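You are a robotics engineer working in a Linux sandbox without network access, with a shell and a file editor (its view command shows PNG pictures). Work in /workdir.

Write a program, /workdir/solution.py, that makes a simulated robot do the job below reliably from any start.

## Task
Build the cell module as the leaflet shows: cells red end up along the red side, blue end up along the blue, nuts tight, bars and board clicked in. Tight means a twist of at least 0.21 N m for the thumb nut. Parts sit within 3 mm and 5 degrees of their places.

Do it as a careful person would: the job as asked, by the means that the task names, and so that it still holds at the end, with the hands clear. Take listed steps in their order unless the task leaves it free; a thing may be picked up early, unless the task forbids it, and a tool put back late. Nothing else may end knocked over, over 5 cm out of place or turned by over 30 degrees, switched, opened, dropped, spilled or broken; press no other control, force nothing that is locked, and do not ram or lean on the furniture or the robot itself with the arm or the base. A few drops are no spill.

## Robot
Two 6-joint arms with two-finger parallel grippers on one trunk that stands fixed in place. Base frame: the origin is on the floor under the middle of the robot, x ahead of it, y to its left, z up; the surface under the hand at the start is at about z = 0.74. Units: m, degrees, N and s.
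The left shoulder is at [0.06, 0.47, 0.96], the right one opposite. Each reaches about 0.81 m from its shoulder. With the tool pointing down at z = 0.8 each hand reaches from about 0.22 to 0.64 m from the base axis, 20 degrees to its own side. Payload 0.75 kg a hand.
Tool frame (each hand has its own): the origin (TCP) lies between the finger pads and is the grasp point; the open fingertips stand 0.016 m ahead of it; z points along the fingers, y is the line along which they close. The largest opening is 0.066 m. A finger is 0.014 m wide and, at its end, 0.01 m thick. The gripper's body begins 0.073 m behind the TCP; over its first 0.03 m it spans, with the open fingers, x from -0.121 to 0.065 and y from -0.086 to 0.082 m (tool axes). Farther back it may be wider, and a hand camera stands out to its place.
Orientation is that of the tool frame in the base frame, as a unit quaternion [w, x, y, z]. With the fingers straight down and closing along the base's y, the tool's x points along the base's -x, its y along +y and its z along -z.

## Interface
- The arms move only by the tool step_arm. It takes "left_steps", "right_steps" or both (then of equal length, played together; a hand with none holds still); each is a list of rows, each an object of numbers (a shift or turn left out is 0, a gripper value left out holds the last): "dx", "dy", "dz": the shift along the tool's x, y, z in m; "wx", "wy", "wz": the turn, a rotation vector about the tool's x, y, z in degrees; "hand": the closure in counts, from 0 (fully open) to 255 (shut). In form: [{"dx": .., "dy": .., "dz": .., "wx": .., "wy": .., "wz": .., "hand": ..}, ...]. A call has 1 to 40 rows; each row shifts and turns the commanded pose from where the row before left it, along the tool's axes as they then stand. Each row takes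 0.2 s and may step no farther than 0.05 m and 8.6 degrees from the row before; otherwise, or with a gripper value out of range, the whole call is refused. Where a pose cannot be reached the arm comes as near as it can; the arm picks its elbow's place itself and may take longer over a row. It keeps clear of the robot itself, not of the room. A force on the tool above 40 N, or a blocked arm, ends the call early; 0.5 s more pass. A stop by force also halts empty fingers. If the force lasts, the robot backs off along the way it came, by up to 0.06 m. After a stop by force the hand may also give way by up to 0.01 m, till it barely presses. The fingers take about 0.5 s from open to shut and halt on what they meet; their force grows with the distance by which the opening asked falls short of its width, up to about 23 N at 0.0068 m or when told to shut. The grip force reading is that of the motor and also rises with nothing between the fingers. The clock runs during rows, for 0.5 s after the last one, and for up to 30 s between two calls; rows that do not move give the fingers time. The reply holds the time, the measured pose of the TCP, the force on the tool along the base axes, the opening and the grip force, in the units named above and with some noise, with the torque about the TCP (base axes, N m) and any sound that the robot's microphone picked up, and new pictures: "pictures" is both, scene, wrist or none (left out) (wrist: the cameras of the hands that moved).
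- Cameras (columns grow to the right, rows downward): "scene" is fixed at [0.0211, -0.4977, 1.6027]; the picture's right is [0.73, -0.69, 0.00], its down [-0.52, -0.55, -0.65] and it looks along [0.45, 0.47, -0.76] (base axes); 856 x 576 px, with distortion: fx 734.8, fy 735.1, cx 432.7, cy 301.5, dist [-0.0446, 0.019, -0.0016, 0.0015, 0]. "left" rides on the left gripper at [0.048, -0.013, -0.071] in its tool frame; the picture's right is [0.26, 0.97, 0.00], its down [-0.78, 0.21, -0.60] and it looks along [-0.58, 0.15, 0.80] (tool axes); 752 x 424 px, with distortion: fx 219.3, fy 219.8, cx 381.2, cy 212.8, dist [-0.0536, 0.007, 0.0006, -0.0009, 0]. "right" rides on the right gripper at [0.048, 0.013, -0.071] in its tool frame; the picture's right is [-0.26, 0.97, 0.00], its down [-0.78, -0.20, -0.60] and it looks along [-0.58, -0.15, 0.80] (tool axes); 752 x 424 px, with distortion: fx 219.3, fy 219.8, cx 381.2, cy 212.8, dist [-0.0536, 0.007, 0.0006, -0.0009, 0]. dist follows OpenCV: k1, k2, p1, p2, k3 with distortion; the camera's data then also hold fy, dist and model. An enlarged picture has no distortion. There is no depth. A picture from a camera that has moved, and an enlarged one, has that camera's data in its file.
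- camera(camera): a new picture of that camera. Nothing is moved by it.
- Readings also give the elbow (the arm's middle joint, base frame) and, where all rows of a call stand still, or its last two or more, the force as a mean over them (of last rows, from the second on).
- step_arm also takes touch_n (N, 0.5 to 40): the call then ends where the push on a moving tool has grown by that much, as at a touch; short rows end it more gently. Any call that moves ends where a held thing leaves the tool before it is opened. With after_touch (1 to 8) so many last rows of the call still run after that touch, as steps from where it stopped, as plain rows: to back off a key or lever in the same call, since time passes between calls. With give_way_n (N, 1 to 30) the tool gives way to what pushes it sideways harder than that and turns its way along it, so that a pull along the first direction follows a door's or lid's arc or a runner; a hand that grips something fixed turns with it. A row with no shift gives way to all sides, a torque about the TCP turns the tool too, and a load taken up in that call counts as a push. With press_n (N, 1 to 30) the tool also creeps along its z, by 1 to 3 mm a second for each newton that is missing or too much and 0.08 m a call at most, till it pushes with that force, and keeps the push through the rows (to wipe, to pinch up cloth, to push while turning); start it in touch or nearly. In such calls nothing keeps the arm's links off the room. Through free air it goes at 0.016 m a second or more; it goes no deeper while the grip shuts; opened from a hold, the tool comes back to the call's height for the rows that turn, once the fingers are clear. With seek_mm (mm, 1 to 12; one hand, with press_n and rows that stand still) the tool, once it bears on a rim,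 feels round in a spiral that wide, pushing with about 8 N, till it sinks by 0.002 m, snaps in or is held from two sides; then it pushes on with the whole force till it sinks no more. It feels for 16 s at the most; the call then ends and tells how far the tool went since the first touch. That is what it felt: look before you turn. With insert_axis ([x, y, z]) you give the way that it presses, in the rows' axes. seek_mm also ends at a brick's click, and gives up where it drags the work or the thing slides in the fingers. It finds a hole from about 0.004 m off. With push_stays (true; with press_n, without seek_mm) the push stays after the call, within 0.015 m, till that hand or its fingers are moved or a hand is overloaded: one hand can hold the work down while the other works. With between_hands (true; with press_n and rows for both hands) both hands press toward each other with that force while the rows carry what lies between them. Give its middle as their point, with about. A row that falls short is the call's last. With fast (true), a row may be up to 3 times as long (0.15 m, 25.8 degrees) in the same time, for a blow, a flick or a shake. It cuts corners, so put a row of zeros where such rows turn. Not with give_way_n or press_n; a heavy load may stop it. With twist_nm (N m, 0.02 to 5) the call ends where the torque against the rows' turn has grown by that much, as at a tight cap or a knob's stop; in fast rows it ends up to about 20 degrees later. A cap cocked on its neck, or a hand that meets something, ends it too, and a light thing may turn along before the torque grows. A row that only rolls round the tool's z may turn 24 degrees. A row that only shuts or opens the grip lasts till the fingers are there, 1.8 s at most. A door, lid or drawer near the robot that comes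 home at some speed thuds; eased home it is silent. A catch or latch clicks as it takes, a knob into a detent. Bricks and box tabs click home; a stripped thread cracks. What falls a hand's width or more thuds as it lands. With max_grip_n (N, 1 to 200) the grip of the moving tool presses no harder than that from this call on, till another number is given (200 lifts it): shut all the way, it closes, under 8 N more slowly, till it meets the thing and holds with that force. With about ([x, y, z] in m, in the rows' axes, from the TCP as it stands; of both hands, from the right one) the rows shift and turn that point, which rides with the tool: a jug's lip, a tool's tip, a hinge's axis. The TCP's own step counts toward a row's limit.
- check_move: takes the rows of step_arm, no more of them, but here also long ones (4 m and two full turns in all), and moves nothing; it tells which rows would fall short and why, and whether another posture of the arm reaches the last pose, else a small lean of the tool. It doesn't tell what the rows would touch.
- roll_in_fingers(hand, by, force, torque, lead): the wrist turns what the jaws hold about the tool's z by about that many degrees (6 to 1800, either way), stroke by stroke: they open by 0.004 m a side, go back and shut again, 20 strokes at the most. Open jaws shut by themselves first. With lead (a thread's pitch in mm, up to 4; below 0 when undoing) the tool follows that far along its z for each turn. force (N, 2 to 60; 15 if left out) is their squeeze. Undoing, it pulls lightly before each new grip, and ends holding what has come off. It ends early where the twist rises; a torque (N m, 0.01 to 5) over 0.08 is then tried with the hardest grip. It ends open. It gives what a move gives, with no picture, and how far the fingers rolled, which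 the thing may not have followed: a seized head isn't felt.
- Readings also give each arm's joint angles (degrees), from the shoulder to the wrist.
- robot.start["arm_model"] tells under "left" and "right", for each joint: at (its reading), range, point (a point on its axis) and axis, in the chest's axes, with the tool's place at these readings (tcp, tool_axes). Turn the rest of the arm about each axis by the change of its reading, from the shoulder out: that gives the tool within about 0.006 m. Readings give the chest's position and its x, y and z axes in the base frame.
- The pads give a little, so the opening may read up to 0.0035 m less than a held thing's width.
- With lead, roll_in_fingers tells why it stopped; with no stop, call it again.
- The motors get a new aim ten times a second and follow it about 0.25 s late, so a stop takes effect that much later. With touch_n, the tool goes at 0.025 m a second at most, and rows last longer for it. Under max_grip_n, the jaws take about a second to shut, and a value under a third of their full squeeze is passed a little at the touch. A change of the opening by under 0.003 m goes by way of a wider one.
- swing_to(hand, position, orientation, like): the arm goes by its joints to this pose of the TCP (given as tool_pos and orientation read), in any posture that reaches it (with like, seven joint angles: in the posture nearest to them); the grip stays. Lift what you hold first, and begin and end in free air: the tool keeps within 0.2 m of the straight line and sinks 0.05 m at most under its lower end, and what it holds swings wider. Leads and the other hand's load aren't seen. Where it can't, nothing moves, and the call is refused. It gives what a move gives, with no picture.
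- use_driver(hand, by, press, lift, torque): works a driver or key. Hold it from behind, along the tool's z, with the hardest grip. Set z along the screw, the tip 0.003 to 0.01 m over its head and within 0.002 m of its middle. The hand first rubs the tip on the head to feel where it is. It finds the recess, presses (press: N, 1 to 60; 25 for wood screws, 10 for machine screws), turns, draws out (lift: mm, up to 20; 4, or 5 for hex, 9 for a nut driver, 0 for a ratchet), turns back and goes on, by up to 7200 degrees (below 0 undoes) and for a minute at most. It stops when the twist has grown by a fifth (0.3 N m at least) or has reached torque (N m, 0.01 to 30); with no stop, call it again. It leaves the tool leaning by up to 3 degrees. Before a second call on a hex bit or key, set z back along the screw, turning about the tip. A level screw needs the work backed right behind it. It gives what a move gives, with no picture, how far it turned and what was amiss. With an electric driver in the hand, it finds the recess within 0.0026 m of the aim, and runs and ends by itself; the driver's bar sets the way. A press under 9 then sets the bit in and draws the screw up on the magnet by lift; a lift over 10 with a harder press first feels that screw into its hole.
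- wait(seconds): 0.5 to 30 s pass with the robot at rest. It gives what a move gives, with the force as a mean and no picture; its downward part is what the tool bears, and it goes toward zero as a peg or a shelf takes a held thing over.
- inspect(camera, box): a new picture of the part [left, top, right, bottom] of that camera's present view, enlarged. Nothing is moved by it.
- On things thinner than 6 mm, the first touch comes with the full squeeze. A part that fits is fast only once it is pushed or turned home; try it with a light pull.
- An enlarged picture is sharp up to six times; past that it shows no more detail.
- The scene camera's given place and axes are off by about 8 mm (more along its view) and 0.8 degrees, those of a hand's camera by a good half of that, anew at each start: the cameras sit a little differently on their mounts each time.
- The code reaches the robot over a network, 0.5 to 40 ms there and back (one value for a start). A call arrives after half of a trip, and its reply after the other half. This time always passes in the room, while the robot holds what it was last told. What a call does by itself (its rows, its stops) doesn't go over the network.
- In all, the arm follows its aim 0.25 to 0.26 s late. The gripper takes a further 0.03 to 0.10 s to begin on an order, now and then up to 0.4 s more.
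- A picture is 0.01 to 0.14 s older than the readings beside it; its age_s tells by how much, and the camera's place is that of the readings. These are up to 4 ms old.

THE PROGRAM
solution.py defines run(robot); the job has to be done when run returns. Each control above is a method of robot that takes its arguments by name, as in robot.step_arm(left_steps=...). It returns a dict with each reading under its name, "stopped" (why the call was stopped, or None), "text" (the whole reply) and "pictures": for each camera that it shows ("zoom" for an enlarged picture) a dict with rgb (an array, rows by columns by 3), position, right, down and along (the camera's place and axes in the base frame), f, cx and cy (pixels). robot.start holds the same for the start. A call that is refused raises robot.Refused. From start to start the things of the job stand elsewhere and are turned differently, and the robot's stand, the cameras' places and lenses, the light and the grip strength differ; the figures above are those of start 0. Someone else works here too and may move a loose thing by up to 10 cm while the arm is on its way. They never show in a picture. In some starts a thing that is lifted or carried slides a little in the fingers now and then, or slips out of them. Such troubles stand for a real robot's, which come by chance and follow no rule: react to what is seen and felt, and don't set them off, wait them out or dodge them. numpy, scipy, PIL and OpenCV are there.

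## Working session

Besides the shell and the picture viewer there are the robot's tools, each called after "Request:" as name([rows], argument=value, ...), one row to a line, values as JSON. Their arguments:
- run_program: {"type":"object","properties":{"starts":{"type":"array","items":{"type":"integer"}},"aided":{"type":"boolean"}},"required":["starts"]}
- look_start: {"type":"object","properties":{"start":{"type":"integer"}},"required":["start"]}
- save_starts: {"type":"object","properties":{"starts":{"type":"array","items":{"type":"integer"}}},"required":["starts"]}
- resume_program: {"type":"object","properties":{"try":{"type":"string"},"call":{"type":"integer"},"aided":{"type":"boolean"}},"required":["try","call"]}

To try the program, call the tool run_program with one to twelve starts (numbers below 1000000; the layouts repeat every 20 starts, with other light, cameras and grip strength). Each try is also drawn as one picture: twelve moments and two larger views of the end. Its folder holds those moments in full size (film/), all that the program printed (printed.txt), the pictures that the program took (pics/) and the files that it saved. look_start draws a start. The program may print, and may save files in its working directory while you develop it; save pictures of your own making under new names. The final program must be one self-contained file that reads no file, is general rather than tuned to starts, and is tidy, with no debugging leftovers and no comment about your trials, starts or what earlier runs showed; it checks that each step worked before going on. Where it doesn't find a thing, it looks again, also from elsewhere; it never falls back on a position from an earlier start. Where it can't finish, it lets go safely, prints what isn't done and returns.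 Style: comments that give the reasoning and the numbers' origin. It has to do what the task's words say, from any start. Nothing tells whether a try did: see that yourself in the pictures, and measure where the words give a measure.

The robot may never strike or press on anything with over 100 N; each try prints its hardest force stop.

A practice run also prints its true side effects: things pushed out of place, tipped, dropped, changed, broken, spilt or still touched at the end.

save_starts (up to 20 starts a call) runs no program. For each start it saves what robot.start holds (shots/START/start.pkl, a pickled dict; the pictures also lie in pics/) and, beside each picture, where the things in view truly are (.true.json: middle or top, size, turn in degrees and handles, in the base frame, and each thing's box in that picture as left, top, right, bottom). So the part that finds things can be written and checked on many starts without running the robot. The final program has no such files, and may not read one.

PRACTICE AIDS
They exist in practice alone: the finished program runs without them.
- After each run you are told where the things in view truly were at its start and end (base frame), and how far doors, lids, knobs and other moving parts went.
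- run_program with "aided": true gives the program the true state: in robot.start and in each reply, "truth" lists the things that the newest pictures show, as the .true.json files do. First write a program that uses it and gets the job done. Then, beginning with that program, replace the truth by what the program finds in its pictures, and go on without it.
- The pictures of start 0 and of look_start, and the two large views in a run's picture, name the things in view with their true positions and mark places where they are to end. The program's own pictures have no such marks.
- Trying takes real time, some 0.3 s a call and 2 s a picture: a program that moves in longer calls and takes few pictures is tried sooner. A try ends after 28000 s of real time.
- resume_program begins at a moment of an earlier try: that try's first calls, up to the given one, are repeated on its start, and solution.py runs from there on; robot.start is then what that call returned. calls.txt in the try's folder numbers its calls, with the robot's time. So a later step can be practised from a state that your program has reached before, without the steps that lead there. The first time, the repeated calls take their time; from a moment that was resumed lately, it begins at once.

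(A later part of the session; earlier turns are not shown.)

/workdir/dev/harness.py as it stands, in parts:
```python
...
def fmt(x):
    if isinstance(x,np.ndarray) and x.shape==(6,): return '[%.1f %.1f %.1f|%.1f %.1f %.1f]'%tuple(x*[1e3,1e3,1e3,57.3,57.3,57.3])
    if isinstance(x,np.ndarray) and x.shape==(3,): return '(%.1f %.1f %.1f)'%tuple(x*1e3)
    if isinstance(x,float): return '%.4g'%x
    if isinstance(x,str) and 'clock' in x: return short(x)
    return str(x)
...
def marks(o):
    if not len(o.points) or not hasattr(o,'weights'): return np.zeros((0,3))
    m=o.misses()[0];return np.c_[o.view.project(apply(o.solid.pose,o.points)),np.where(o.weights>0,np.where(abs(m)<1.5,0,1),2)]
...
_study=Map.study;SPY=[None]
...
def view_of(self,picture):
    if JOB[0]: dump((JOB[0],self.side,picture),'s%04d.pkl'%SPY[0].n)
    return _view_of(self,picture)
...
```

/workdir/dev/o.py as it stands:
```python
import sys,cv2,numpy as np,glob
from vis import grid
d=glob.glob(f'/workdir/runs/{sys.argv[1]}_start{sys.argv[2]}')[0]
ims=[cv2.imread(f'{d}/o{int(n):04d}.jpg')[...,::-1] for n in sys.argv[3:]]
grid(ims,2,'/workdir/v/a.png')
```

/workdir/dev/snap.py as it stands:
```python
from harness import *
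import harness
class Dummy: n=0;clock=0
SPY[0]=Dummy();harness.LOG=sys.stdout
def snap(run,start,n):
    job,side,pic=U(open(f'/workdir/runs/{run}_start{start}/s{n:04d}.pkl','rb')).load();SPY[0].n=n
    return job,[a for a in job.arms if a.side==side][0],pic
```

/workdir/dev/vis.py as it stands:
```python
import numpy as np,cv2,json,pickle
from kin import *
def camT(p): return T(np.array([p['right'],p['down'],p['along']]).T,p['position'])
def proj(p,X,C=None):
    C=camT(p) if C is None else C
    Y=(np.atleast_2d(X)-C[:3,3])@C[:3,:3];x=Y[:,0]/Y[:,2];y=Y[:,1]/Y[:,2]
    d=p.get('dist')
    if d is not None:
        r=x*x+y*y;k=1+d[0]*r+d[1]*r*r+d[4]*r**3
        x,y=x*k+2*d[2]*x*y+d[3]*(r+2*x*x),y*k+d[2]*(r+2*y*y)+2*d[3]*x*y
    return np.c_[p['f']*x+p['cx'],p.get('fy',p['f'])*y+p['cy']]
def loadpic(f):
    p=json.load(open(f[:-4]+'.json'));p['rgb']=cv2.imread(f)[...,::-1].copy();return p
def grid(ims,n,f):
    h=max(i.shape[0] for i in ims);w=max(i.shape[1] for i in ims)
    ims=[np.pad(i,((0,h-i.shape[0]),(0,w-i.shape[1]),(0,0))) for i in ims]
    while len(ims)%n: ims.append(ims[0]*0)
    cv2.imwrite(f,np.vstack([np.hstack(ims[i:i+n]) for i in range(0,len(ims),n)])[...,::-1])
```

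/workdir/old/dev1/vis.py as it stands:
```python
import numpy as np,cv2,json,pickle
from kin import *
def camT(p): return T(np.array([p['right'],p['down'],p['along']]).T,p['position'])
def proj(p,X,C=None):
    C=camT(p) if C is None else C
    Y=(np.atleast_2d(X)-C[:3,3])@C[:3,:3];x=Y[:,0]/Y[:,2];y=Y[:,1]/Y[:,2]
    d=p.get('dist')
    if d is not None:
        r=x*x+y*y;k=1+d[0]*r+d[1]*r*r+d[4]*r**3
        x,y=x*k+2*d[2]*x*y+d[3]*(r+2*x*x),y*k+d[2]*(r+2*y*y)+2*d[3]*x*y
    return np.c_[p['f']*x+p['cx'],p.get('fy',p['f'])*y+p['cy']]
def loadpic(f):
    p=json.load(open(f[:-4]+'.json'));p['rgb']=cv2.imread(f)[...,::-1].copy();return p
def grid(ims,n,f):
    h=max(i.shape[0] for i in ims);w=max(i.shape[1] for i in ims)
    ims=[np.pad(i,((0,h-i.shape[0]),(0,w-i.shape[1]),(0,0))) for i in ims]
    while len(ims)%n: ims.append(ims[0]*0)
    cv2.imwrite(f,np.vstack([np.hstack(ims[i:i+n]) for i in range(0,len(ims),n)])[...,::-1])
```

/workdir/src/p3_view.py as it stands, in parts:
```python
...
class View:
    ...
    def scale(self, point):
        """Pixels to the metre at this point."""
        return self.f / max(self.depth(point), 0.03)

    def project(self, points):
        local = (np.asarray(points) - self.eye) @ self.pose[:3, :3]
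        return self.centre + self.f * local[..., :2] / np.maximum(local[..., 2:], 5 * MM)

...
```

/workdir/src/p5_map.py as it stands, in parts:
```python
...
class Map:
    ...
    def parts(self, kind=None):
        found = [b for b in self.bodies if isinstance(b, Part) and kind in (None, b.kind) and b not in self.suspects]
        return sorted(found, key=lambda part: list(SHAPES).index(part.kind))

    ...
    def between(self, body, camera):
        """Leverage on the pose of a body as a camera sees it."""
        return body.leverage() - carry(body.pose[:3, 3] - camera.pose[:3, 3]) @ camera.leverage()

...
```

```bash
cd /workdir/runs; for s in 0 1 5 6 14; do echo == $s; grep -v -E 'CHECKPOINT|above|seen|  look' 011_start$s/log.txt | tail -22 | cut -c1-200; done
```

```text
== 0
303 t=532 fetch cell right 16 cost 9.146 (513.9 -28.0 775.0)
311 t=544 took cell [-0.3 0.9 0.7|-0.2 0.1 -0.0] 0
TROUBLE the cell wasn't between the fingers
313 t=548 fetch cell right 16 cost 9.147 (513.9 -28.0 775.0)
321 t=561 took cell [-0.4 0.0 -0.0|0.0 0.0 0.0] 0
TROUBLE the cell wasn't between the fingers
323 t=565 fetch cell right 16 cost 9.147 (513.9 -28.0 775.0)
331 t=576 took cell [-0.1 -0.3 0.1|0.0 0.0 0.0] 0.0001
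TROUBLE the cell wasn't between the fingers
333 t=580 fetch cell right 16 cost 9.148 (513.9 -28.0 775.0)
341 t=593 took cell [-0.1 0.0 0.9|-0.0 0.0 0.3] 0
TROUBLE the cell wasn't between the fingers
343 t=598 fetch cell right 16 cost 9.148 (513.9 -28.0 775.0)
351 t=611 took cell [2.4 1.0 2.0|0.3 0.3 -0.1] 0
TROUBLE the cell wasn't between the fingers
353 t=615 fetch cell right 16 cost 9.148 (513.9 -28.0 775.0)
361 t=629 took cell [-2.0 0.2 1.4|-0.2 -0.1 0.1] 0
TROUBLE the cell wasn't between the fingers
363 t=633 fetch cell right 16 cost 9.149 (513.9 -28.0 775.0)
371 t=646 took cell [0.3 0.4 0.4|-0.0 -0.0 -0.0] 0
TROUBLE the cell wasn't between the fingers
GIVE UP
== 1
202 t=351 fetch cell left 0 cost 1.686 (409.6 54.9 774.9)
210 t=366 took cell [-1.2 -0.1 -0.4|-0.1 0.1 -0.1] 0
TROUBLE the cell wasn't between the fingers
212 t=370 fetch cell left 0 cost 1.684 (409.7 55.0 774.9)
220 t=383 took cell [0.4 0.4 0.4|0.0 0.3 -0.0] 0
TROUBLE the cell wasn't between the fingers
222 t=387 fetch cell left 0 cost 1.684 (409.7 54.9 774.9)
230 t=401 took cell [0.1 0.7 -0.1|-0.0 -0.3 -0.1] 0
TROUBLE the cell wasn't between the fingers
232 t=405 fetch cell left 0 cost 1.684 (409.7 54.9 774.8)
240 t=418 took cell [0.8 -0.5 1.0|-0.1 0.2 -0.1] 0
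TROUBLE the cell wasn't between the fingers
242 t=422 fetch cell left 0 cost 1.685 (409.8 54.9 774.8)
250 t=435 took cell [0.6 0.7 1.3|0.0 0.3 -0.2] 0
TROUBLE the cell wasn't between the fingers
252 t=439 fetch cell left 0 cost 1.685 (409.8 54.9 774.8)
260 t=452 took cell [0.6 -0.8 1.3|-0.0 0.2 0.2] 0
TROUBLE the cell wasn't between the fingers
262 t=456 fetch cell left 0 cost 1.687 (409.8 54.8 774.8)
270 t=470 took cell [0.1 0.3 0.5|-0.1 -0.2 0.2] 0
TROUBLE the cell wasn't between the fingers
GIVE UP
== 5
47 t=122 sunk [-2.0 -1.3 0.5|-0.3 0.9 -0.2]
53 t=127 left [-0.1 -0.6 0.1|-0.1 0.4 -0.0]
53 t=127 fetch cell right 16 cost 2.039 (348.5 83.8 780.0)
65 t=159 took cell [0.0 -0.5 -0.2|-0.0 0.3 0.1] 0.0199
66 t=160 deliver right 16 2.018 inf
83 t=182 sunk [-1.1 0.1 0.8|-0.2 0.1 0.4]
89 t=187 left [-0.0 -0.3 0.3|0.5 -0.0 -0.0]
89 t=187 fetch cell left 0 cost 4.169 (545.2 221.9 775.1)
95 t=208 fetch cell left 0 cost 4.248 (347.6 132.9 780.1)
103 t=224 took cell [1.6 -0.6 1.4|0.2 0.2 -0.0] 0.02
104 t=226 deliver left 0 inf 4.168
113 t=240 down 0.001945
117 t=244 fetch cell right 0 cost 1.149 (341.2 -0.7 775.1)
123 t=269 fetch cell left 0 cost 4.102 (347.1 182.2 780.0)
132 t=293 took cell [-0.1 0.9 -0.1|-0.2 -0.1 -0.1] 0.02
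133 t=294 deliver left 0 inf 4.103
  !#138 stops so far: 1, the hardest at 40 N / stopped in row 5 (left hand): the force on the tool passed its limit at 40 N (the readings are from after the stop); the commanded pose is now the measur
TROUBLE the left arm was stopped: stopped in row 5 (left hand): the force on the tool passed its limit at 40 N (the readings are from after the stop); the commanded pose is now the measured one
139 t=309 deliver left 0 inf 4.098
148 t=319 down -0.00291
152 t=322 fetch cell right 0 cost 1.086 (340.7 -0.6 775.0)
GIVE UP
== 6
401 t=682 deliver right 0 1.107 inf
416 t=704 sunk [-1.2 -0.9 0.9|0.1 0.3 0.1]
422 t=709 left [1.2 -0.6 0.1|-0.3 -0.8 -0.0]
422 t=709 fetch cell left 46 cost 13.24 (584.5 -32.8 774.9)
432 t=739 took cell [-2.3 0.8 -0.4|0.1 -0.4 -0.2] 0.02
433 t=741 deliver left 46 inf inf
438 t=757 offered 3 [23.4 67.5 1.2|0.1 -0.8 0.3]
440 t=759 offered 3 [14.5 34.5 -6.9|-0.4 0.0 0.1]
443 t=763 took cell [-0.3 -0.1 0.5|0.0 -0.0 0.1] 0.0198
446 t=772 deliver right 0 1.124 inf
455 t=789 sunk [-1.9 1.9 14.8|0.4 0.2 -0.0]
471 t=804 sunk [-0.8 -0.5 0.7|0.3 0.0 0.1]
477 t=809 left [1.2 -1.1 0.1|-0.7 -0.8 -0.0]
477 t=809 fetch cell left 46 cost 12.76 (584.6 -33.0 774.9)
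TROUBLE no cell lies where a hand can take it
TROUBLE no cell lies where a hand can take it
TROUBLE no cell lies where a hand can take it
TROUBLE no cell lies where a hand can take it
TROUBLE no cell lies where a hand can take it
TROUBLE no cell lies where a hand can take it
TROUBLE no cell lies where a hand can take it
GIVE UP
== 14
322 t=572 took cell [-0.3 0.4 0.2|0.4 0.3 -0.1] 0.0198
325 t=580 deliver right 0 1.249 inf
340 t=603 sunk [-1.2 1.0 1.0|0.3 0.0 -0.2]
346 t=608 left [1.6 -0.3 0.2|-0.4 -1.1 0.0]
346 t=608 fetch cell left 24 cost 9.566 (507.4 -8.8 774.9)
356 t=638 took cell [1.2 -1.2 1.2|0.1 0.1 -0.0] 0.0198
357 t=640 deliver left 24 inf inf
362 t=658 offered 3 [-1.4 73.5 1.2|1.5 -0.6 0.3]
364 t=660 offered 3 [-0.9 38.4 -3.5|-0.0 0.2 0.1]
367 t=664 took cell [-0.6 -0.3 0.8|0.0 -0.2 -0.4] 0.0197
370 t=672 deliver right 0 1.258 inf
386 t=695 sunk [-1.2 0.5 0.8|0.2 0.1 0.2]
392 t=700 left [1.1 -0.5 0.2|-0.6 -0.5 -0.0]
TROUBLE no cell lies where a hand can take it
TROUBLE no cell lies where a hand can take it
TROUBLE no cell lies where a hand can take it
TROUBLE no cell lies where a hand can take it
TROUBLE no cell lies where a hand can take it
TROUBLE no cell lies where a hand can take it
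TROUBLE no cell lies where a hand can take it
TROUBLE no cell lies where a hand can take it
GIVE UP
```

```bash
cd /workdir/runs; grep -v -E 'CHECKPOINT' 011_start2/log.txt | tail -40 | cut -c1-200
```

```text
404 t=726 sunk [-0.3 1.4 0.8|0.4 0.2 -0.0]
   look#406 8 cell=1.00/0.81/0.5 
406 t=726 seen [0.2 -0.5 1.3|0.0 -0.0 -0.1]
410 t=731 left [0.6 -1.3 0.3|-0.9 -0.8 0.0]
410 t=731 fetch cell right 52 cost 19.43 (694.7 -68.0 775.2)
   look#414 1 leaflet=0.57/0.88/0.4 
   look#416 2 leaflet=0.66/0.47/0.5 
419 t=747 took cell [0.8 0.1 -0.3|-0.1 0.3 -0.0] 0.0199
420 t=748 deliver right 52 inf inf
   look#423 2 cell=0.60/0.64/0.7 cell=0.71/0.52/0.6 
   look#425 cell=0.82/0.82/0.7
425 t=763 offered 3 [54.6 -32.7 7.6|-1.0 -0.5 -1.0]
   look#427 cell=0.83/0.74/0.7
427 t=765 offered 3 [35.5 -16.5 0.7|-0.4 0.0 -0.1]
430 t=769 took cell [-0.4 -0.6 -0.1|-0.1 0.0 0.2] 0.02
433 t=778 deliver left 0 inf 4.403
   look#436 2 cell=0.99/0.98/0.6 
441 t=792 down 0.0004274
445 t=797 fetch cell right 0 cost 1.316 (339.9 -1.0 775.0)
   look#450 13 strip=0.99/0.45/0.3 
   look#452 8 cell=0.70/0.72/0.3 
455 t=826 took cell [-0.8 -0.8 -1.7|-0.2 -0.2 0.2] 0.0201
456 t=827 deliver right 0 1.198 inf
   look#460 9 cell=0.41/0.81/0.3 cell=0.99/0.99/0.6 cell=0.53/0.66/0.2 cell=0.68/0.80/0.7 
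   look#462 8 cell=0.83/0.99/0.6 
463 t=838 above [0.4 1.5 19.9|-0.2 -0.1 -0.1]
472 t=845 sunk [-0.1 0.3 0.6|0.1 0.1 0.2]
   look#474 7 cell=0.81/0.96/0.4 
474 t=846 seen [0.5 -1.1 1.2|-0.1 -0.5 0.1]
478 t=850 left [0.8 -1.4 0.2|-0.6 -1.0 -0.0]
478 t=850 fetch top right 0 cost 0.2568 (431.5 -320.6 756.0)
487 t=866 took top [-0.6 0.4 -0.4|-0.2 0.2 -0.1] 0.0135
488 t=868 deliver right 0 0.1151 inf
   look#492 5 top=0.81/0.81/0.5 
   look#494 5 top=0.79/0.78/0.5 
495 t=880 above [0.8 -0.2 26.1|-0.1 0.0 -0.3]
506 t=888 sunk [-0.8 1.3 -1.2|0.2 0.3 0.1]
   look#508 3 top=0.82/0.81/0.4 
508 t=889 seen [-0.6 -0.3 -1.0|0.1 -0.6 -0.0]
512 t=893 left [-0.1 -0.0 -0.2|-0.2 -0.3 -0.0]
```

```bash
cd /workdir/runs; grep -v -E 'CHECKPOINT|above|seen' 011_start1/log.txt | head -90 | cut -c1-220
```

```text
   look#5 10 +holder=0.97/0.94/0.8 +strip=0.93/0.89/1.0 +red bar=0.98/0.99/1.0 +blue bar=1.00/0.99/1.0 +board=0.96/0.89/1.0 +nut=1.00/0.97/1.0 +nut=0.91/0.95/1.0 +cell=0.93/0.72/1.0 +cell=0.92/0.90/0.9 
   look#7 8 +leaflet=0.91/0.87/1.0 +cell=0.97/0.98/0.9 
   look#11 4 +top=0.99/0.97/1.0 
   look#13 9 board=0.38/0.97/0.8 
   look#16 10 +cell=0.99/0.94/1.0 +cell=1.00/0.99/0.9 
   look#20 3 +cell=0.94/0.90/1.0 
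   look#22 6 +rack=0.95/0.85/1.0 +cell=0.99/0.84/1.0 +cell=0.98/0.89/1.0 
lack {}
24 t=82 fetch strip right -8 cost 2.435 (559.2 -175.1 762.3)
   look#28 4 leaflet=0.60/0.88/0.6 
33 t=109 took strip [-0.9 2.4 2.5|-0.4 -0.1 0.3] 0.0246
34 t=110 deliver right -8 1.961 inf
   look#39 6 strip=1.00/0.92/0.6 
   look#41 5 strip=1.00/0.87/0.6 
47 t=134 sunk [-0.1 1.1 14.0|0.4 -0.1 0.2]
   look#49 5 strip=1.00/0.88/0.6 cell=0.79/0.45/0.2 
   look#52 5 strip=0.98/0.86/0.6 
58 t=146 sunk [-1.1 1.4 13.9|0.5 0.3 0.0]
   look#60 5 strip=1.00/0.87/0.6 
   look#63 5 strip=1.00/0.86/0.6 
69 t=157 sunk [-0.4 1.8 13.7|0.3 0.2 -0.0]
   look#71 4 strip=0.99/0.87/0.6 
   look#74 5 strip=1.00/0.86/0.6 
85 t=172 sunk [-0.3 0.3 0.3|0.1 0.0 0.6]
   look#87 2 holder=0.97/0.41/0.3 strip=0.79/0.65/0.6 
91 t=177 left [-0.2 -0.3 -0.1|-0.5 0.0 0.5]
91 t=177 fetch cell left 0 cost 1.009 (355.6 320.7 780.1)
101 t=201 took cell [0.1 0.3 -0.8|0.2 -0.0 -0.2] 0.0198
102 t=203 deliver left 0 1.009 inf
   look#106 3 cell=0.93/0.87/0.7 
   look#108 3 cell=0.99/0.91/0.7 
118 t=222 sunk [0.7 -0.0 1.6|0.0 -0.2 -0.0]
   look#120 2 cell=1.00/0.96/0.5 
124 t=227 left [0.4 -0.1 0.5|0.1 0.2 -0.0]
124 t=227 fetch cell left 0 cost 1.093 (410.1 320.9 780.0)
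133 t=243 took cell [0.1 -0.1 0.8|-0.0 0.1 0.1] 0.0199
134 t=244 deliver left 0 1.093 inf
   look#138 7 cell=0.93/0.94/0.7 
   look#140 8 cell=0.71/0.87/0.5 
149 t=263 sunk [0.5 -0.2 1.4|0.1 -0.2 0.3]
   look#151 6 cell=0.90/0.69/0.3 
155 t=268 left [-0.1 0.1 0.5|-0.3 -0.1 -0.0]
155 t=268 fetch cell left 0 cost 1.085 (342.7 444.2 775.1)
   look#159 2 cell=0.60/0.95/1.0 +cell=0.92/0.89/1.0 ('GONE', ['cell'])
160 t=283 fetch cell left 0 cost 1.708 (409.5 54.7 774.9)
   look#163 9 cell=0.53/1.00/0.4 cell=0.68/1.01/0.2 
168 t=303 took cell [0.1 0.2 1.5|-0.1 0.1 0.1] 0.0198
169 t=305 deliver left 0 1.066 inf
   look#173 7 cell=0.97/0.94/0.7 cell=0.00/0.19/0.3 cell=0.00/0.34/0.3 
   look#175 5 cell=0.72/0.90/0.5 cell=0.00/0.16/0.4 cell=0.00/0.16/0.5 
185 t=324 sunk [1.1 0.0 1.6|0.1 -0.1 -0.0]
   look#187 5 cell=1.00/0.69/0.3 cell=0.00/0.16/0.3 cell=0.00/0.16/0.3 cell=0.68/0.84/1.0 
   look#191 5 cell=0.00/0.16/0.4 cell=0.00/0.16/0.5 
191 t=329 left [-0.4 0.0 0.4|-0.1 -0.4 0.0]
191 t=329 fetch cell left 0 cost 1.688 (409.6 54.9 774.9)
   look#195 7 cell=0.00/0.51/0.4 cell=0.00/0.37/0.3 
   look#197 4 cell=0.00/0.19/0.4 cell=0.00/0.19/0.5 
200 t=348 took cell [-0.1 0.2 -1.0|-0.1 -0.0 -0.2] 0
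TROUBLE the cell wasn't between the fingers
202 t=351 fetch cell left 0 cost 1.686 (409.6 54.9 774.9)
   look#205 7 cell=0.00/0.50/0.4 cell=0.00/0.37/0.3 
   look#207 4 cell=0.00/0.18/0.4 cell=0.00/0.18/0.5 
210 t=366 took cell [-1.2 -0.1 -0.4|-0.1 0.1 -0.1] 0
TROUBLE the cell wasn't between the fingers
212 t=370 fetch cell left 0 cost 1.684 (409.7 55.0 774.9)
   look#215 7 cell=0.00/0.51/0.4 cell=0.00/0.37/0.3 
   look#217 4 cell=0.00/0.18/0.4 cell=0.00/0.18/0.5 
220 t=383 took cell [0.4 0.4 0.4|0.0 0.3 -0.0] 0
TROUBLE the cell wasn't between the fingers
222 t=387 fetch cell left 0 cost 1.684 (409.7 54.9 774.9)
   look#225 7 cell=0.00/0.50/0.4 cell=0.00/0.37/0.3 
   look#227 4 cell=0.00/0.18/0.4 cell=0.00/0.18/0.5 
230 t=401 took cell [0.1 0.7 -0.1|-0.0 -0.3 -0.1] 0
TROUBLE the cell wasn't between the fingers
232 t=405 fetch cell left 0 cost 1.684 (409.7 54.9 774.8)
   look#235 7 cell=0.00/0.52/0.4 cell=0.00/0.38/0.3 
   look#237 4 cell=0.00/0.18/0.4 cell=0.00/0.18/0.5 
240 t=418 took cell [0.8 -0.5 1.0|-0.1 0.2 -0.1] 0
TROUBLE the cell wasn't between the fingers
242 t=422 fetch cell left 0 cost 1.685 (409.8 54.9 774.8)
   look#245 7 cell=0.00/0.50/0.4 cell=0.00/0.37/0.3 
   look#247 4 cell=0.00/0.18/0.4 cell=0.00/0.18/0.5 
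250 t=435 took cell [0.6 0.7 1.3|0.0 0.3 -0.2] 0
TROUBLE the cell wasn't between the fingers
252 t=439 fetch cell left 0 cost 1.685 (409.8 54.9 774.8)
   look#255 7 cell=0.00/0.51/0.3 cell=0.00/0.37/0.3 
   look#257 4 cell=0.00/0.18/0.4 cell=0.00/0.18/0.5 
260 t=452 took cell [0.6 -0.8 1.3|-0.0 0.2 0.2] 0
TROUBLE the cell wasn't between the fingers
262 t=456 fetch cell left 0 cost 1.687 (409.8 54.8 774.8)
```

```bash
cd /workdir; cat > dev/lp.py <<'E'
from snap import *
for n in sys.argv[3:]:
    job,arm,pic=snap(sys.argv[1],int(sys.argv[2]),int(n))
    print(n,arm.side,'|'.join('%s%s%s'%(p.kind[:2],'*'*(p.parent is not None),fmt(p.middle)) for p in job.world.parts() if p.kind=='cell'))
E
python dev/lp.py 011 1 7 9 11 13 16 22 24 28 159 163 173; python dev/o.py 011 1 5 7 163 173
```

```text
7 right ce(416.9 52.1 775.0)|ce(416.9 52.0 775.1)
9 right ce(423.1 49.8 775.0)|ce(423.0 49.7 775.1)|ce(422.9 49.7 775.1)
11 right ce(426.1 49.3 775.0)|ce(426.0 49.2 775.1)|ce(425.8 49.1 775.1)
13 right ce(427.2 48.0 775.0)|ce(427.1 48.0 775.1)|ce(426.8 47.8 775.1)
16 left ce(424.6 50.0 775.1)|ce(424.6 50.0 775.1)|ce(424.5 50.1 775.0)
22 left ce(410.2 54.6 775.0)|ce(410.2 54.5 775.0)|ce(410.3 54.5 775.0)|ce(541.9 266.4 775.1)|ce(541.6 266.6 775.0)|ce(341.4 445.7 775.1)
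24 left ce(410.3 55.5 775.0)|ce(410.3 55.4 775.0)|ce(410.4 55.4 775.0)|ce(541.2 267.8 775.0)|ce(541.1 267.7 775.0)|ce(342.5 445.2 775.0)|ce(410.5 321.6 780.1)|ce(355.5 321.9 780.1)
28 right ce(410.3 55.3 775.0)|ce(410.3 55.2 775.0)|ce(410.3 55.2 775.0)|ce(541.0 267.1 775.0)|ce(540.9 267.1 775.0)|ce(342.4 445.0 775.1)|ce(410.2 321.3 780.1)|ce(355.1 321.7 780.1)
159 left ce(409.8 54.6 774.9)|ce(409.8 54.6 774.8)|ce(409.8 54.6 774.9)|ce(540.7 266.2 775.0)|ce(540.6 266.2 775.1)|ce(342.7 444.2 775.1)|ce*(302.4 60.6 782.8)|ce*(301.3 86.2 783.3)
163 left ce(409.5 54.7 774.9)|ce(409.6 54.7 774.8)|ce(409.6 54.7 774.9)|ce(540.4 266.3 775.0)|ce(540.3 266.3 775.1)|ce*(302.2 60.7 782.8)|ce*(301.1 86.3 783.3)|ce(353.8 272.8 780.1)
173 left ce*(300.5 32.6 861.1)|ce(409.6 55.0 774.8)|ce(409.7 54.9 774.9)|ce(540.3 266.5 775.0)|ce(540.2 266.5 775.1)|ce*(302.8 60.6 782.4)|ce*(301.5 86.4 783.1)|ce(353.7 272.9 780.1)
```

View /workdir/v/a.png

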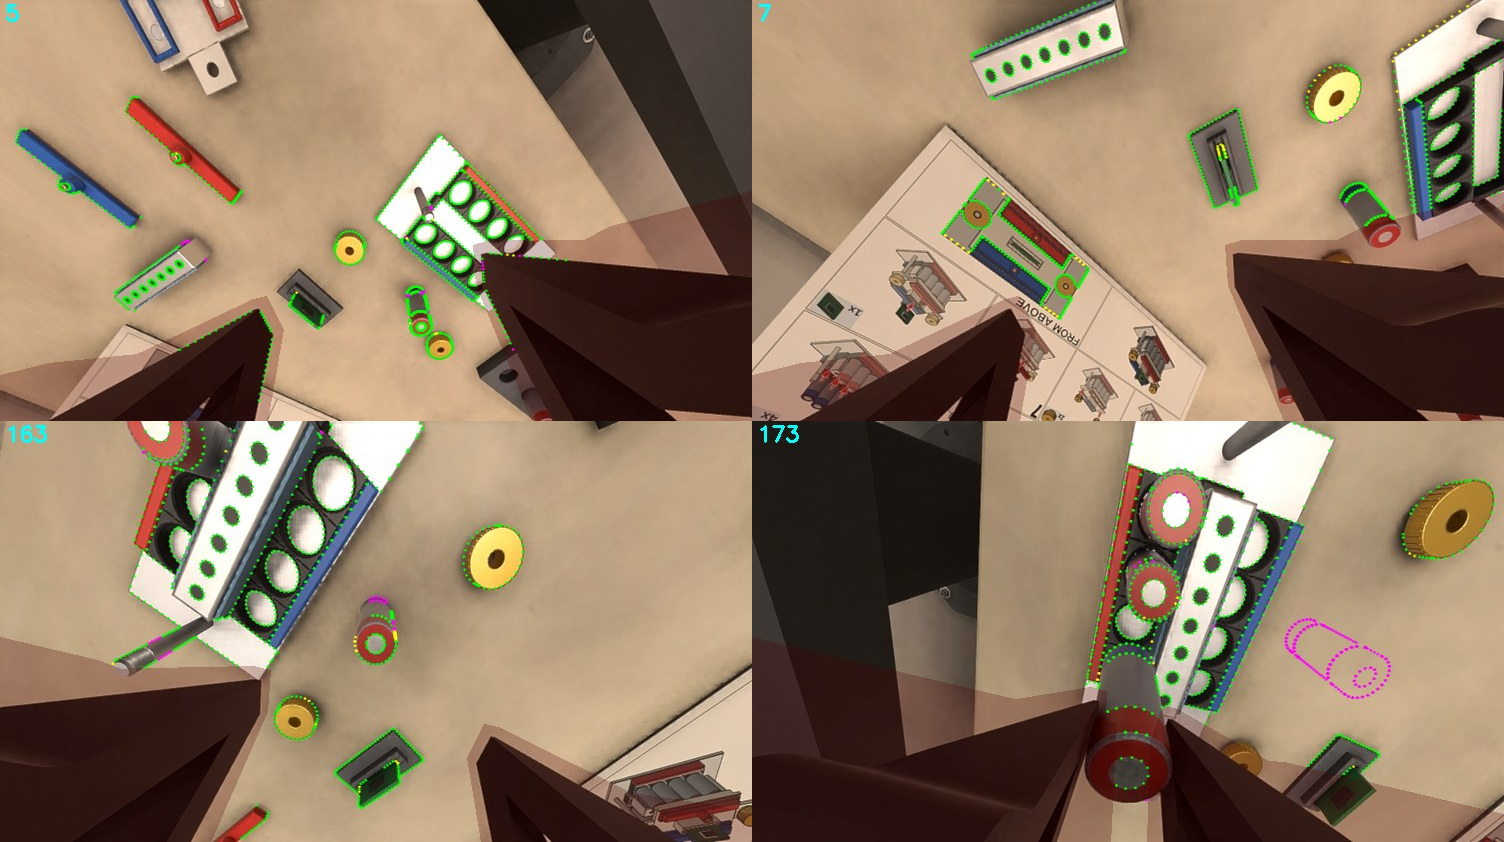

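```bash
cd /workdir; sed -n '/^89 t=187 fetch/,$p' runs/011_start5/log.txt | grep -v CHECK | cut -c1-260; sed -n '/#12[4-9]\|#13[0-9]\|#14[0-9]/p' runs/011_start5/spy.txt | cut -c1-200; python dev/o.py 011 5 93 121 127 129 143 151; python dev/lp.py 011 5 93 121 127 151
```

```text
89 t=187 fetch cell left 0 cost 4.169 (545.2 221.9 775.1)
   look#94 3 cell=0.59/0.96/1.0 +cell=0.85/0.93/0.9 ('GONE', ['cell'])
TROUBLE the cell was no longer where it had been seen
95 t=208 fetch cell left 0 cost 4.248 (347.6 132.9 780.1)
103 t=224 took cell [1.6 -0.6 1.4|0.2 0.2 -0.0] 0.02
104 t=226 deliver left 0 inf 4.168
   look#108 5 cell=0.87/0.98/0.8 
113 t=240 down 0.001945
117 t=244 fetch cell right 0 cost 1.149 (341.2 -0.7 775.1)
   look#122 7 cell=0.47/0.96/1.0 +cell=1.00/0.92/1.0 ('GONE', ['cell'])
TROUBLE the cell was no longer where it had been seen
123 t=269 fetch cell left 0 cost 4.102 (347.1 182.2 780.0)
132 t=293 took cell [-0.1 0.9 -0.1|-0.2 -0.1 -0.1] 0.02
133 t=294 deliver left 0 inf 4.103
   look#137 7 cell=0.86/0.96/0.8 
  !#138 stops so far: 1, the hardest at 40 N / stopped in row 5 (left hand): the force on the tool passed its limit at 40 N (the readings are from after the stop); the commanded pose is now the measured one
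TROUBLE the left arm was stopped: stopped in row 5 (left hand): the force on the tool passed its limit at 40 N (the readings are from after the stop); the commanded pose is now the measured one
139 t=309 deliver left 0 inf 4.098
   look#142 4 strip=0.06/0.38/0.2 cell=0.34/0.84/0.8 
148 t=319 down -0.00291
   look#152 4 cell=0.66/0.94/0.8 
152 t=322 fetch cell right 0 cost 1.086 (340.7 -0.6 775.0)
   look#157 6 cell=0.49/0.96/1.0 +cell=1.00/0.94/0.8 ('GONE', ['cell'])
TROUBLE the cell was no longer where it had been seen
GIVE UP
  #124 t=280 step_arm r 37  [0.2699, -0.418, 1.0248] F [6.3, 2.2, 3.8] w 0.0658 
  #125 t=285 step_arm l 19  [0.3575, 0.175, 0.9477] F [-7.5, 8.2, -1.5] w 0.066 
  #126 t=286 step_arm l 2  [0.3553, 0.1731, 0.9233] F [1.6, -1.2, 4.9] w 0.066 
  #128 t=289 step_arm l 8  [0.3525, 0.171, 0.8461] F [2.4, -1.6, 5.0] w 0.0341 
  #130 t=291 step_arm l 5  [0.3539, 0.1713, 0.8185] F [2.5, -1.8, 4.2] w 0.0341 
  #131 t=292 step_arm l 3  [0.352, 0.1703, 0.8109] F [2.3, -2.3, 5.5] w 0.0341 
  #132 t=293 step_arm l 1  [0.3518, 0.1703, 0.8106] F [2.0, 0.2, 6.0] w 0.02 
  #133 t=294 step_arm l 5  [0.3521, 0.1709, 0.8404] F [0.3, -0.3, -8.8] w 0.02 
  #134 t=298 step_arm l 7  [0.3515, 0.1738, 0.9512] F [0.3, -0.6, -8.0] w 0.0202 
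  #135 t=303 step_arm l 20  [0.3427, -0.0125, 0.9495] F [-11.7, 21.3, -6.1] w 0.0202 
  #136 t=305 step_arm l 7  [0.3441, -0.0174, 0.877] F [4.7, -8.2, 21.7] w 0.0202 
  #138 t=307 step_arm l 5  [0.3472, -0.0254, 0.8675] F [-6.8, 11.1, -2.0] w 0.0203 stops so far: 1, the hardest at 40 N / stopped in row 5 (left hand): the force on the tool passed its limit at 40 N (
  #139 t=309 step_arm l 6  [0.347, -0.0239, 0.9574] F [3.5, -5.9, -6.7] w 0.0203 stops so far: 1, the hardest at 40 N
  #140 t=311 step_arm l 1  [0.3406, -0.0122, 0.9567] F [-7.7, 13.9, -6.4] w 0.0203 stops so far: 1, the hardest at 40 N
  #141 t=313 step_arm l 7  [0.3449, -0.0138, 0.8658] F [2.4, -4.7, 11.4] w 0.0203 stops so far: 1, the hardest at 40 N
  #143 t=315 step_arm l 5  [0.3372, -0.0107, 0.8058] F [1.3, -0.2, 4.6] w 0.0203 stops so far: 1, the hardest at 40 N
  #144 t=316 step_arm l 1  [0.3387, -0.0107, 0.8026] F [0.2, -1.7, 3.1] w 0.0203 stops so far: 1, the hardest at 40 N
  #145 t=317 step_arm l 1  [0.3393, -0.0101, 0.7995] F [0.1, 0.2, 3.7] w 0.0203 stops so far: 1, the hardest at 40 N
  #146 t=318 step_arm l 1  [0.3394, -0.01, 0.7973] F [0.5, 0.7, 4.5] w 0.0203 stops so far: 1, the hardest at 40 N
  #147 t=318 step_arm l 1  [0.3398, -0.0105, 0.7972] F [-1.4, 4.7, 8.0] w 0.0203 stops so far: 1, the hardest at 40 N
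  #148 t=319 step_arm l 1  [0.3399, -0.0108, 0.7972] F [1.9, -3.8, 5.3] w 0.0203 stops so far: 1, the hardest at 40 N
  #149 t=320 step_arm l 1  [0.3398, -0.0103, 0.7973] F [0.1, -0.6, -0.3] w 0.0203 stops so far: 1, the hardest at 40 N[ WARN:0@0.709] global loadsave.cpp:275 findDecoder imread_('/workdir/runs/011_start5/o0093.jpg'): can't open/read file: check file path/integrity
Traceback (most recent call last):
  File "/workdir/dev/o.py", line 4, in <module>
    ims=[cv2.imread(f'{d}/o{int(n):04d}.jpg')[...,::-1] for n in sys.argv[3:]]
         ~~~~~~~~~~~~~~~~~~~~~~~~~~~~~~~~~~~~^^^^^^^^^^
TypeError: 'NoneType' object is not subscriptable
Traceback (most recent call last):
  File "/workdir/dev/lp.py", line 3, in <module>
    job,arm,pic=snap(sys.argv[1],int(sys.argv[2]),int(n))
                ~~~~^^^^^^^^^^^^^^^^^^^^^^^^^^^^^^^^^^^^^
  File "/workdir/dev/snap.py", line 6, in snap
    job,side,pic=U(open(f'/workdir/runs/{run}_start{start}/s{n:04d}.pkl','rb')).load();SPY[0].n=n
                   ~~~~^^^^^^^^^^^^^^^^^^^^^^^^^^^^^^^^^^^^^^^^^^^^^^^^^^^^^^^
FileNotFoundError: [Errno 2] No such file or directory: '/workdir/runs/011_start5/s0093.pkl'
```

View /workdir/runs/011_start5/film.png

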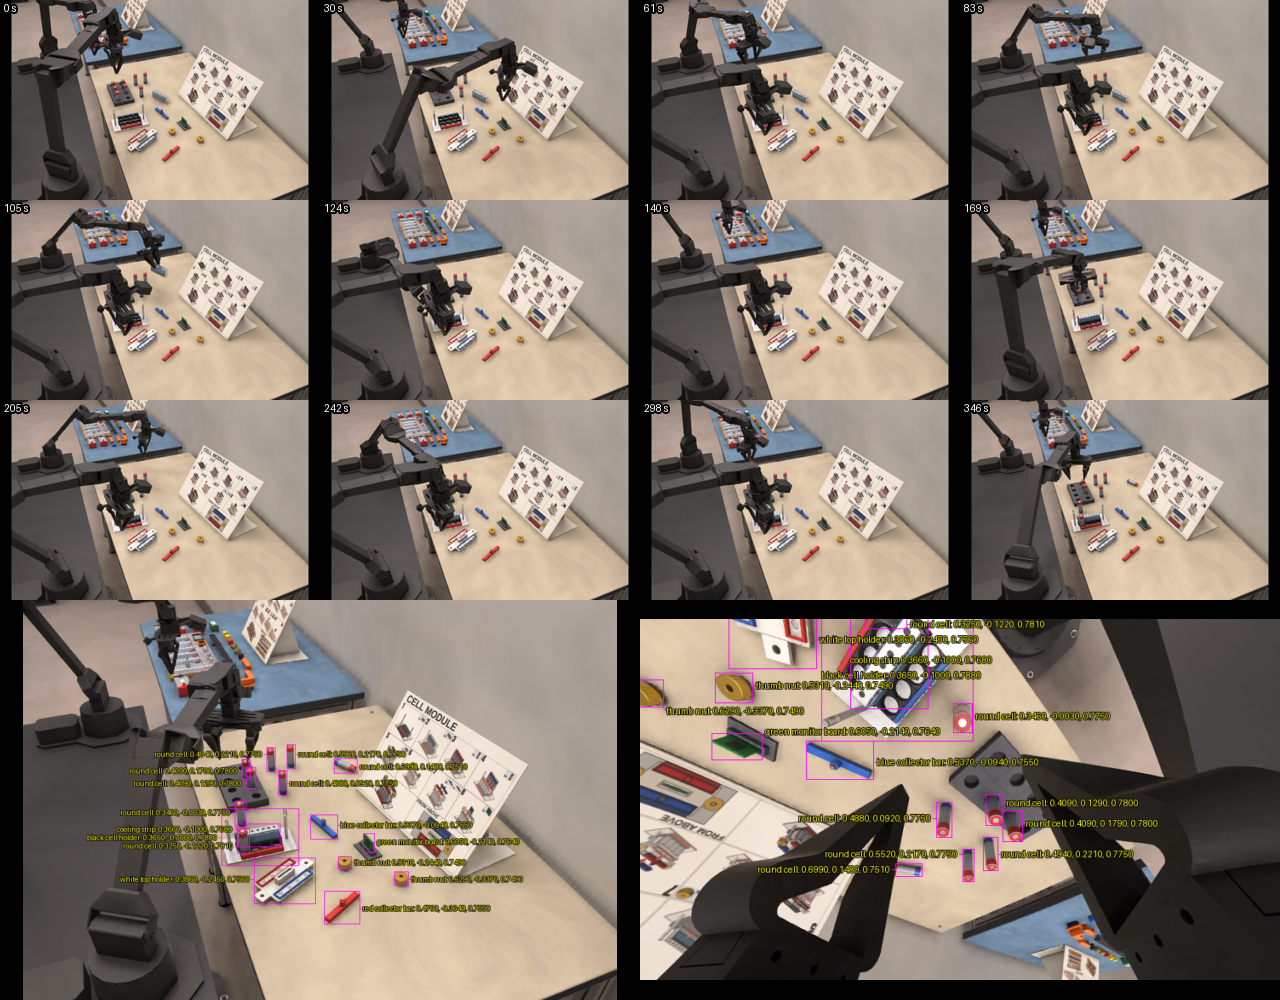

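```bash
cd /workdir; cat > dev/r1.py <<'E'
from snap import *
ims=[]
for run,start,n in [('011',5,94),('011',5,122),('011',5,157),('011',1,159)]:
    job,arm,pic=snap(run,start,n);W=job.world;v=arm.view_of(pic)
    def rep(view,part,o,ag,shown,me):
        if part.kind=='cell' and (ag<.7 or getattr(part,'score',0)):
            rows=W.between(part,view.camera)
            print(n,part.kind,fmt(part.middle),'fit',fmt(o.solid.middle),'%.2f %.2f %.2f'%(ag,shown,me),len(o.points),'doubt',fmt(np.sqrt(np.diag(rows@W.doubt@rows.T))),'scale',view.scale(part.middle)*MM)
            im=view.rgb.copy();c=view.project(part.middle).astype(int)
            im=cv2.resize(im,None,fx=4,fy=4,interpolation=cv2.INTER_CUBIC)
            for x,y,k in marks(o): cv2.circle(im,(int(x*4+1.5),int(y*4+1.5)),2,[(0,255,0),(255,255,0),(255,0,255)][int(k)],-1)
            ims.append(np.pad(im,((200,200),(200,200),(0,0)))[c[1]*4:c[1]*4+400,c[0]*4:c[0]*4+400])
    W.report=rep
    harness._study(W,v)
from vis import grid
grid(ims[:12],4,'v/a.png')
E
python dev/r1.py
```

```text
94 cell (545.2 221.9 775.1) fit (545.4 221.8 774.4) 0.59 1.00 0.96 114 doubt [0.5 0.4 0.7|0.2 0.2 2.3] scale 1.6160864065703047
94 cell (546.0 226.0 775.1) fit (546.0 223.2 775.0) 0.56 1.00 0.94 117 doubt [5.0 5.0 0.6|0.2 0.2 4.0] scale 1.598951046917247
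94 cell (490.0 114.0 775.1) fit (482.2 97.6 775.6) 0.85 0.89 0.93 111 doubt [5.0 5.0 0.5|0.2 0.2 4.0] scale 1.7774983831020832
122 cell (341.3 -0.7 775.1) fit (341.0 -1.1 774.7) 0.47 1.00 0.96 117 doubt [0.2 0.3 0.3|0.1 0.1 2.0] scale 1.6561334135772856
122 cell (340.0 -4.0 775.1) fit (340.7 -1.2 775.0) 0.58 1.00 0.95 117 doubt [5.0 5.0 0.3|0.1 0.1 4.0] scale 1.6713636922959738
122 cell (385.6 117.4 780.1) fit (402.2 131.9 780.3) 1.00 1.00 0.92 26 doubt [5.0 5.0 0.3|0.1 0.1 4.0] scale 1.2547700272238016
157 cell (340.7 -0.6 775.0) fit (340.6 -0.7 774.5) 0.49 1.00 0.96 117 doubt [0.2 0.3 0.3|0.1 0.1 2.0] scale 1.6608413186945175
157 cell (340.0 -4.0 775.1) fit (340.2 -0.8 775.1) 0.62 1.00 0.95 117 doubt [5.0 5.0 0.3|0.1 0.1 4.0] scale 1.6755889223655362
157 cell (405.0 113.5 780.1) fit (402.7 131.6 780.2) 1.00 0.84 0.94 26 doubt [5.0 5.0 0.3|0.1 0.1 4.0] scale 1.228289927051759
159 cell (342.6 444.2 775.1) fit (342.5 444.5 775.0) 0.60 1.00 0.95 114 doubt [0.3 0.3 0.6|0.2 0.2 3.7] scale 1.6907544269829715
159 cell (352.3 276.9 780.1) fit (353.7 273.7 781.9) 0.92 0.95 0.89 39 doubt [5.0 5.0 0.6|0.2 0.2 4.0] scale 1.749280154406272
```

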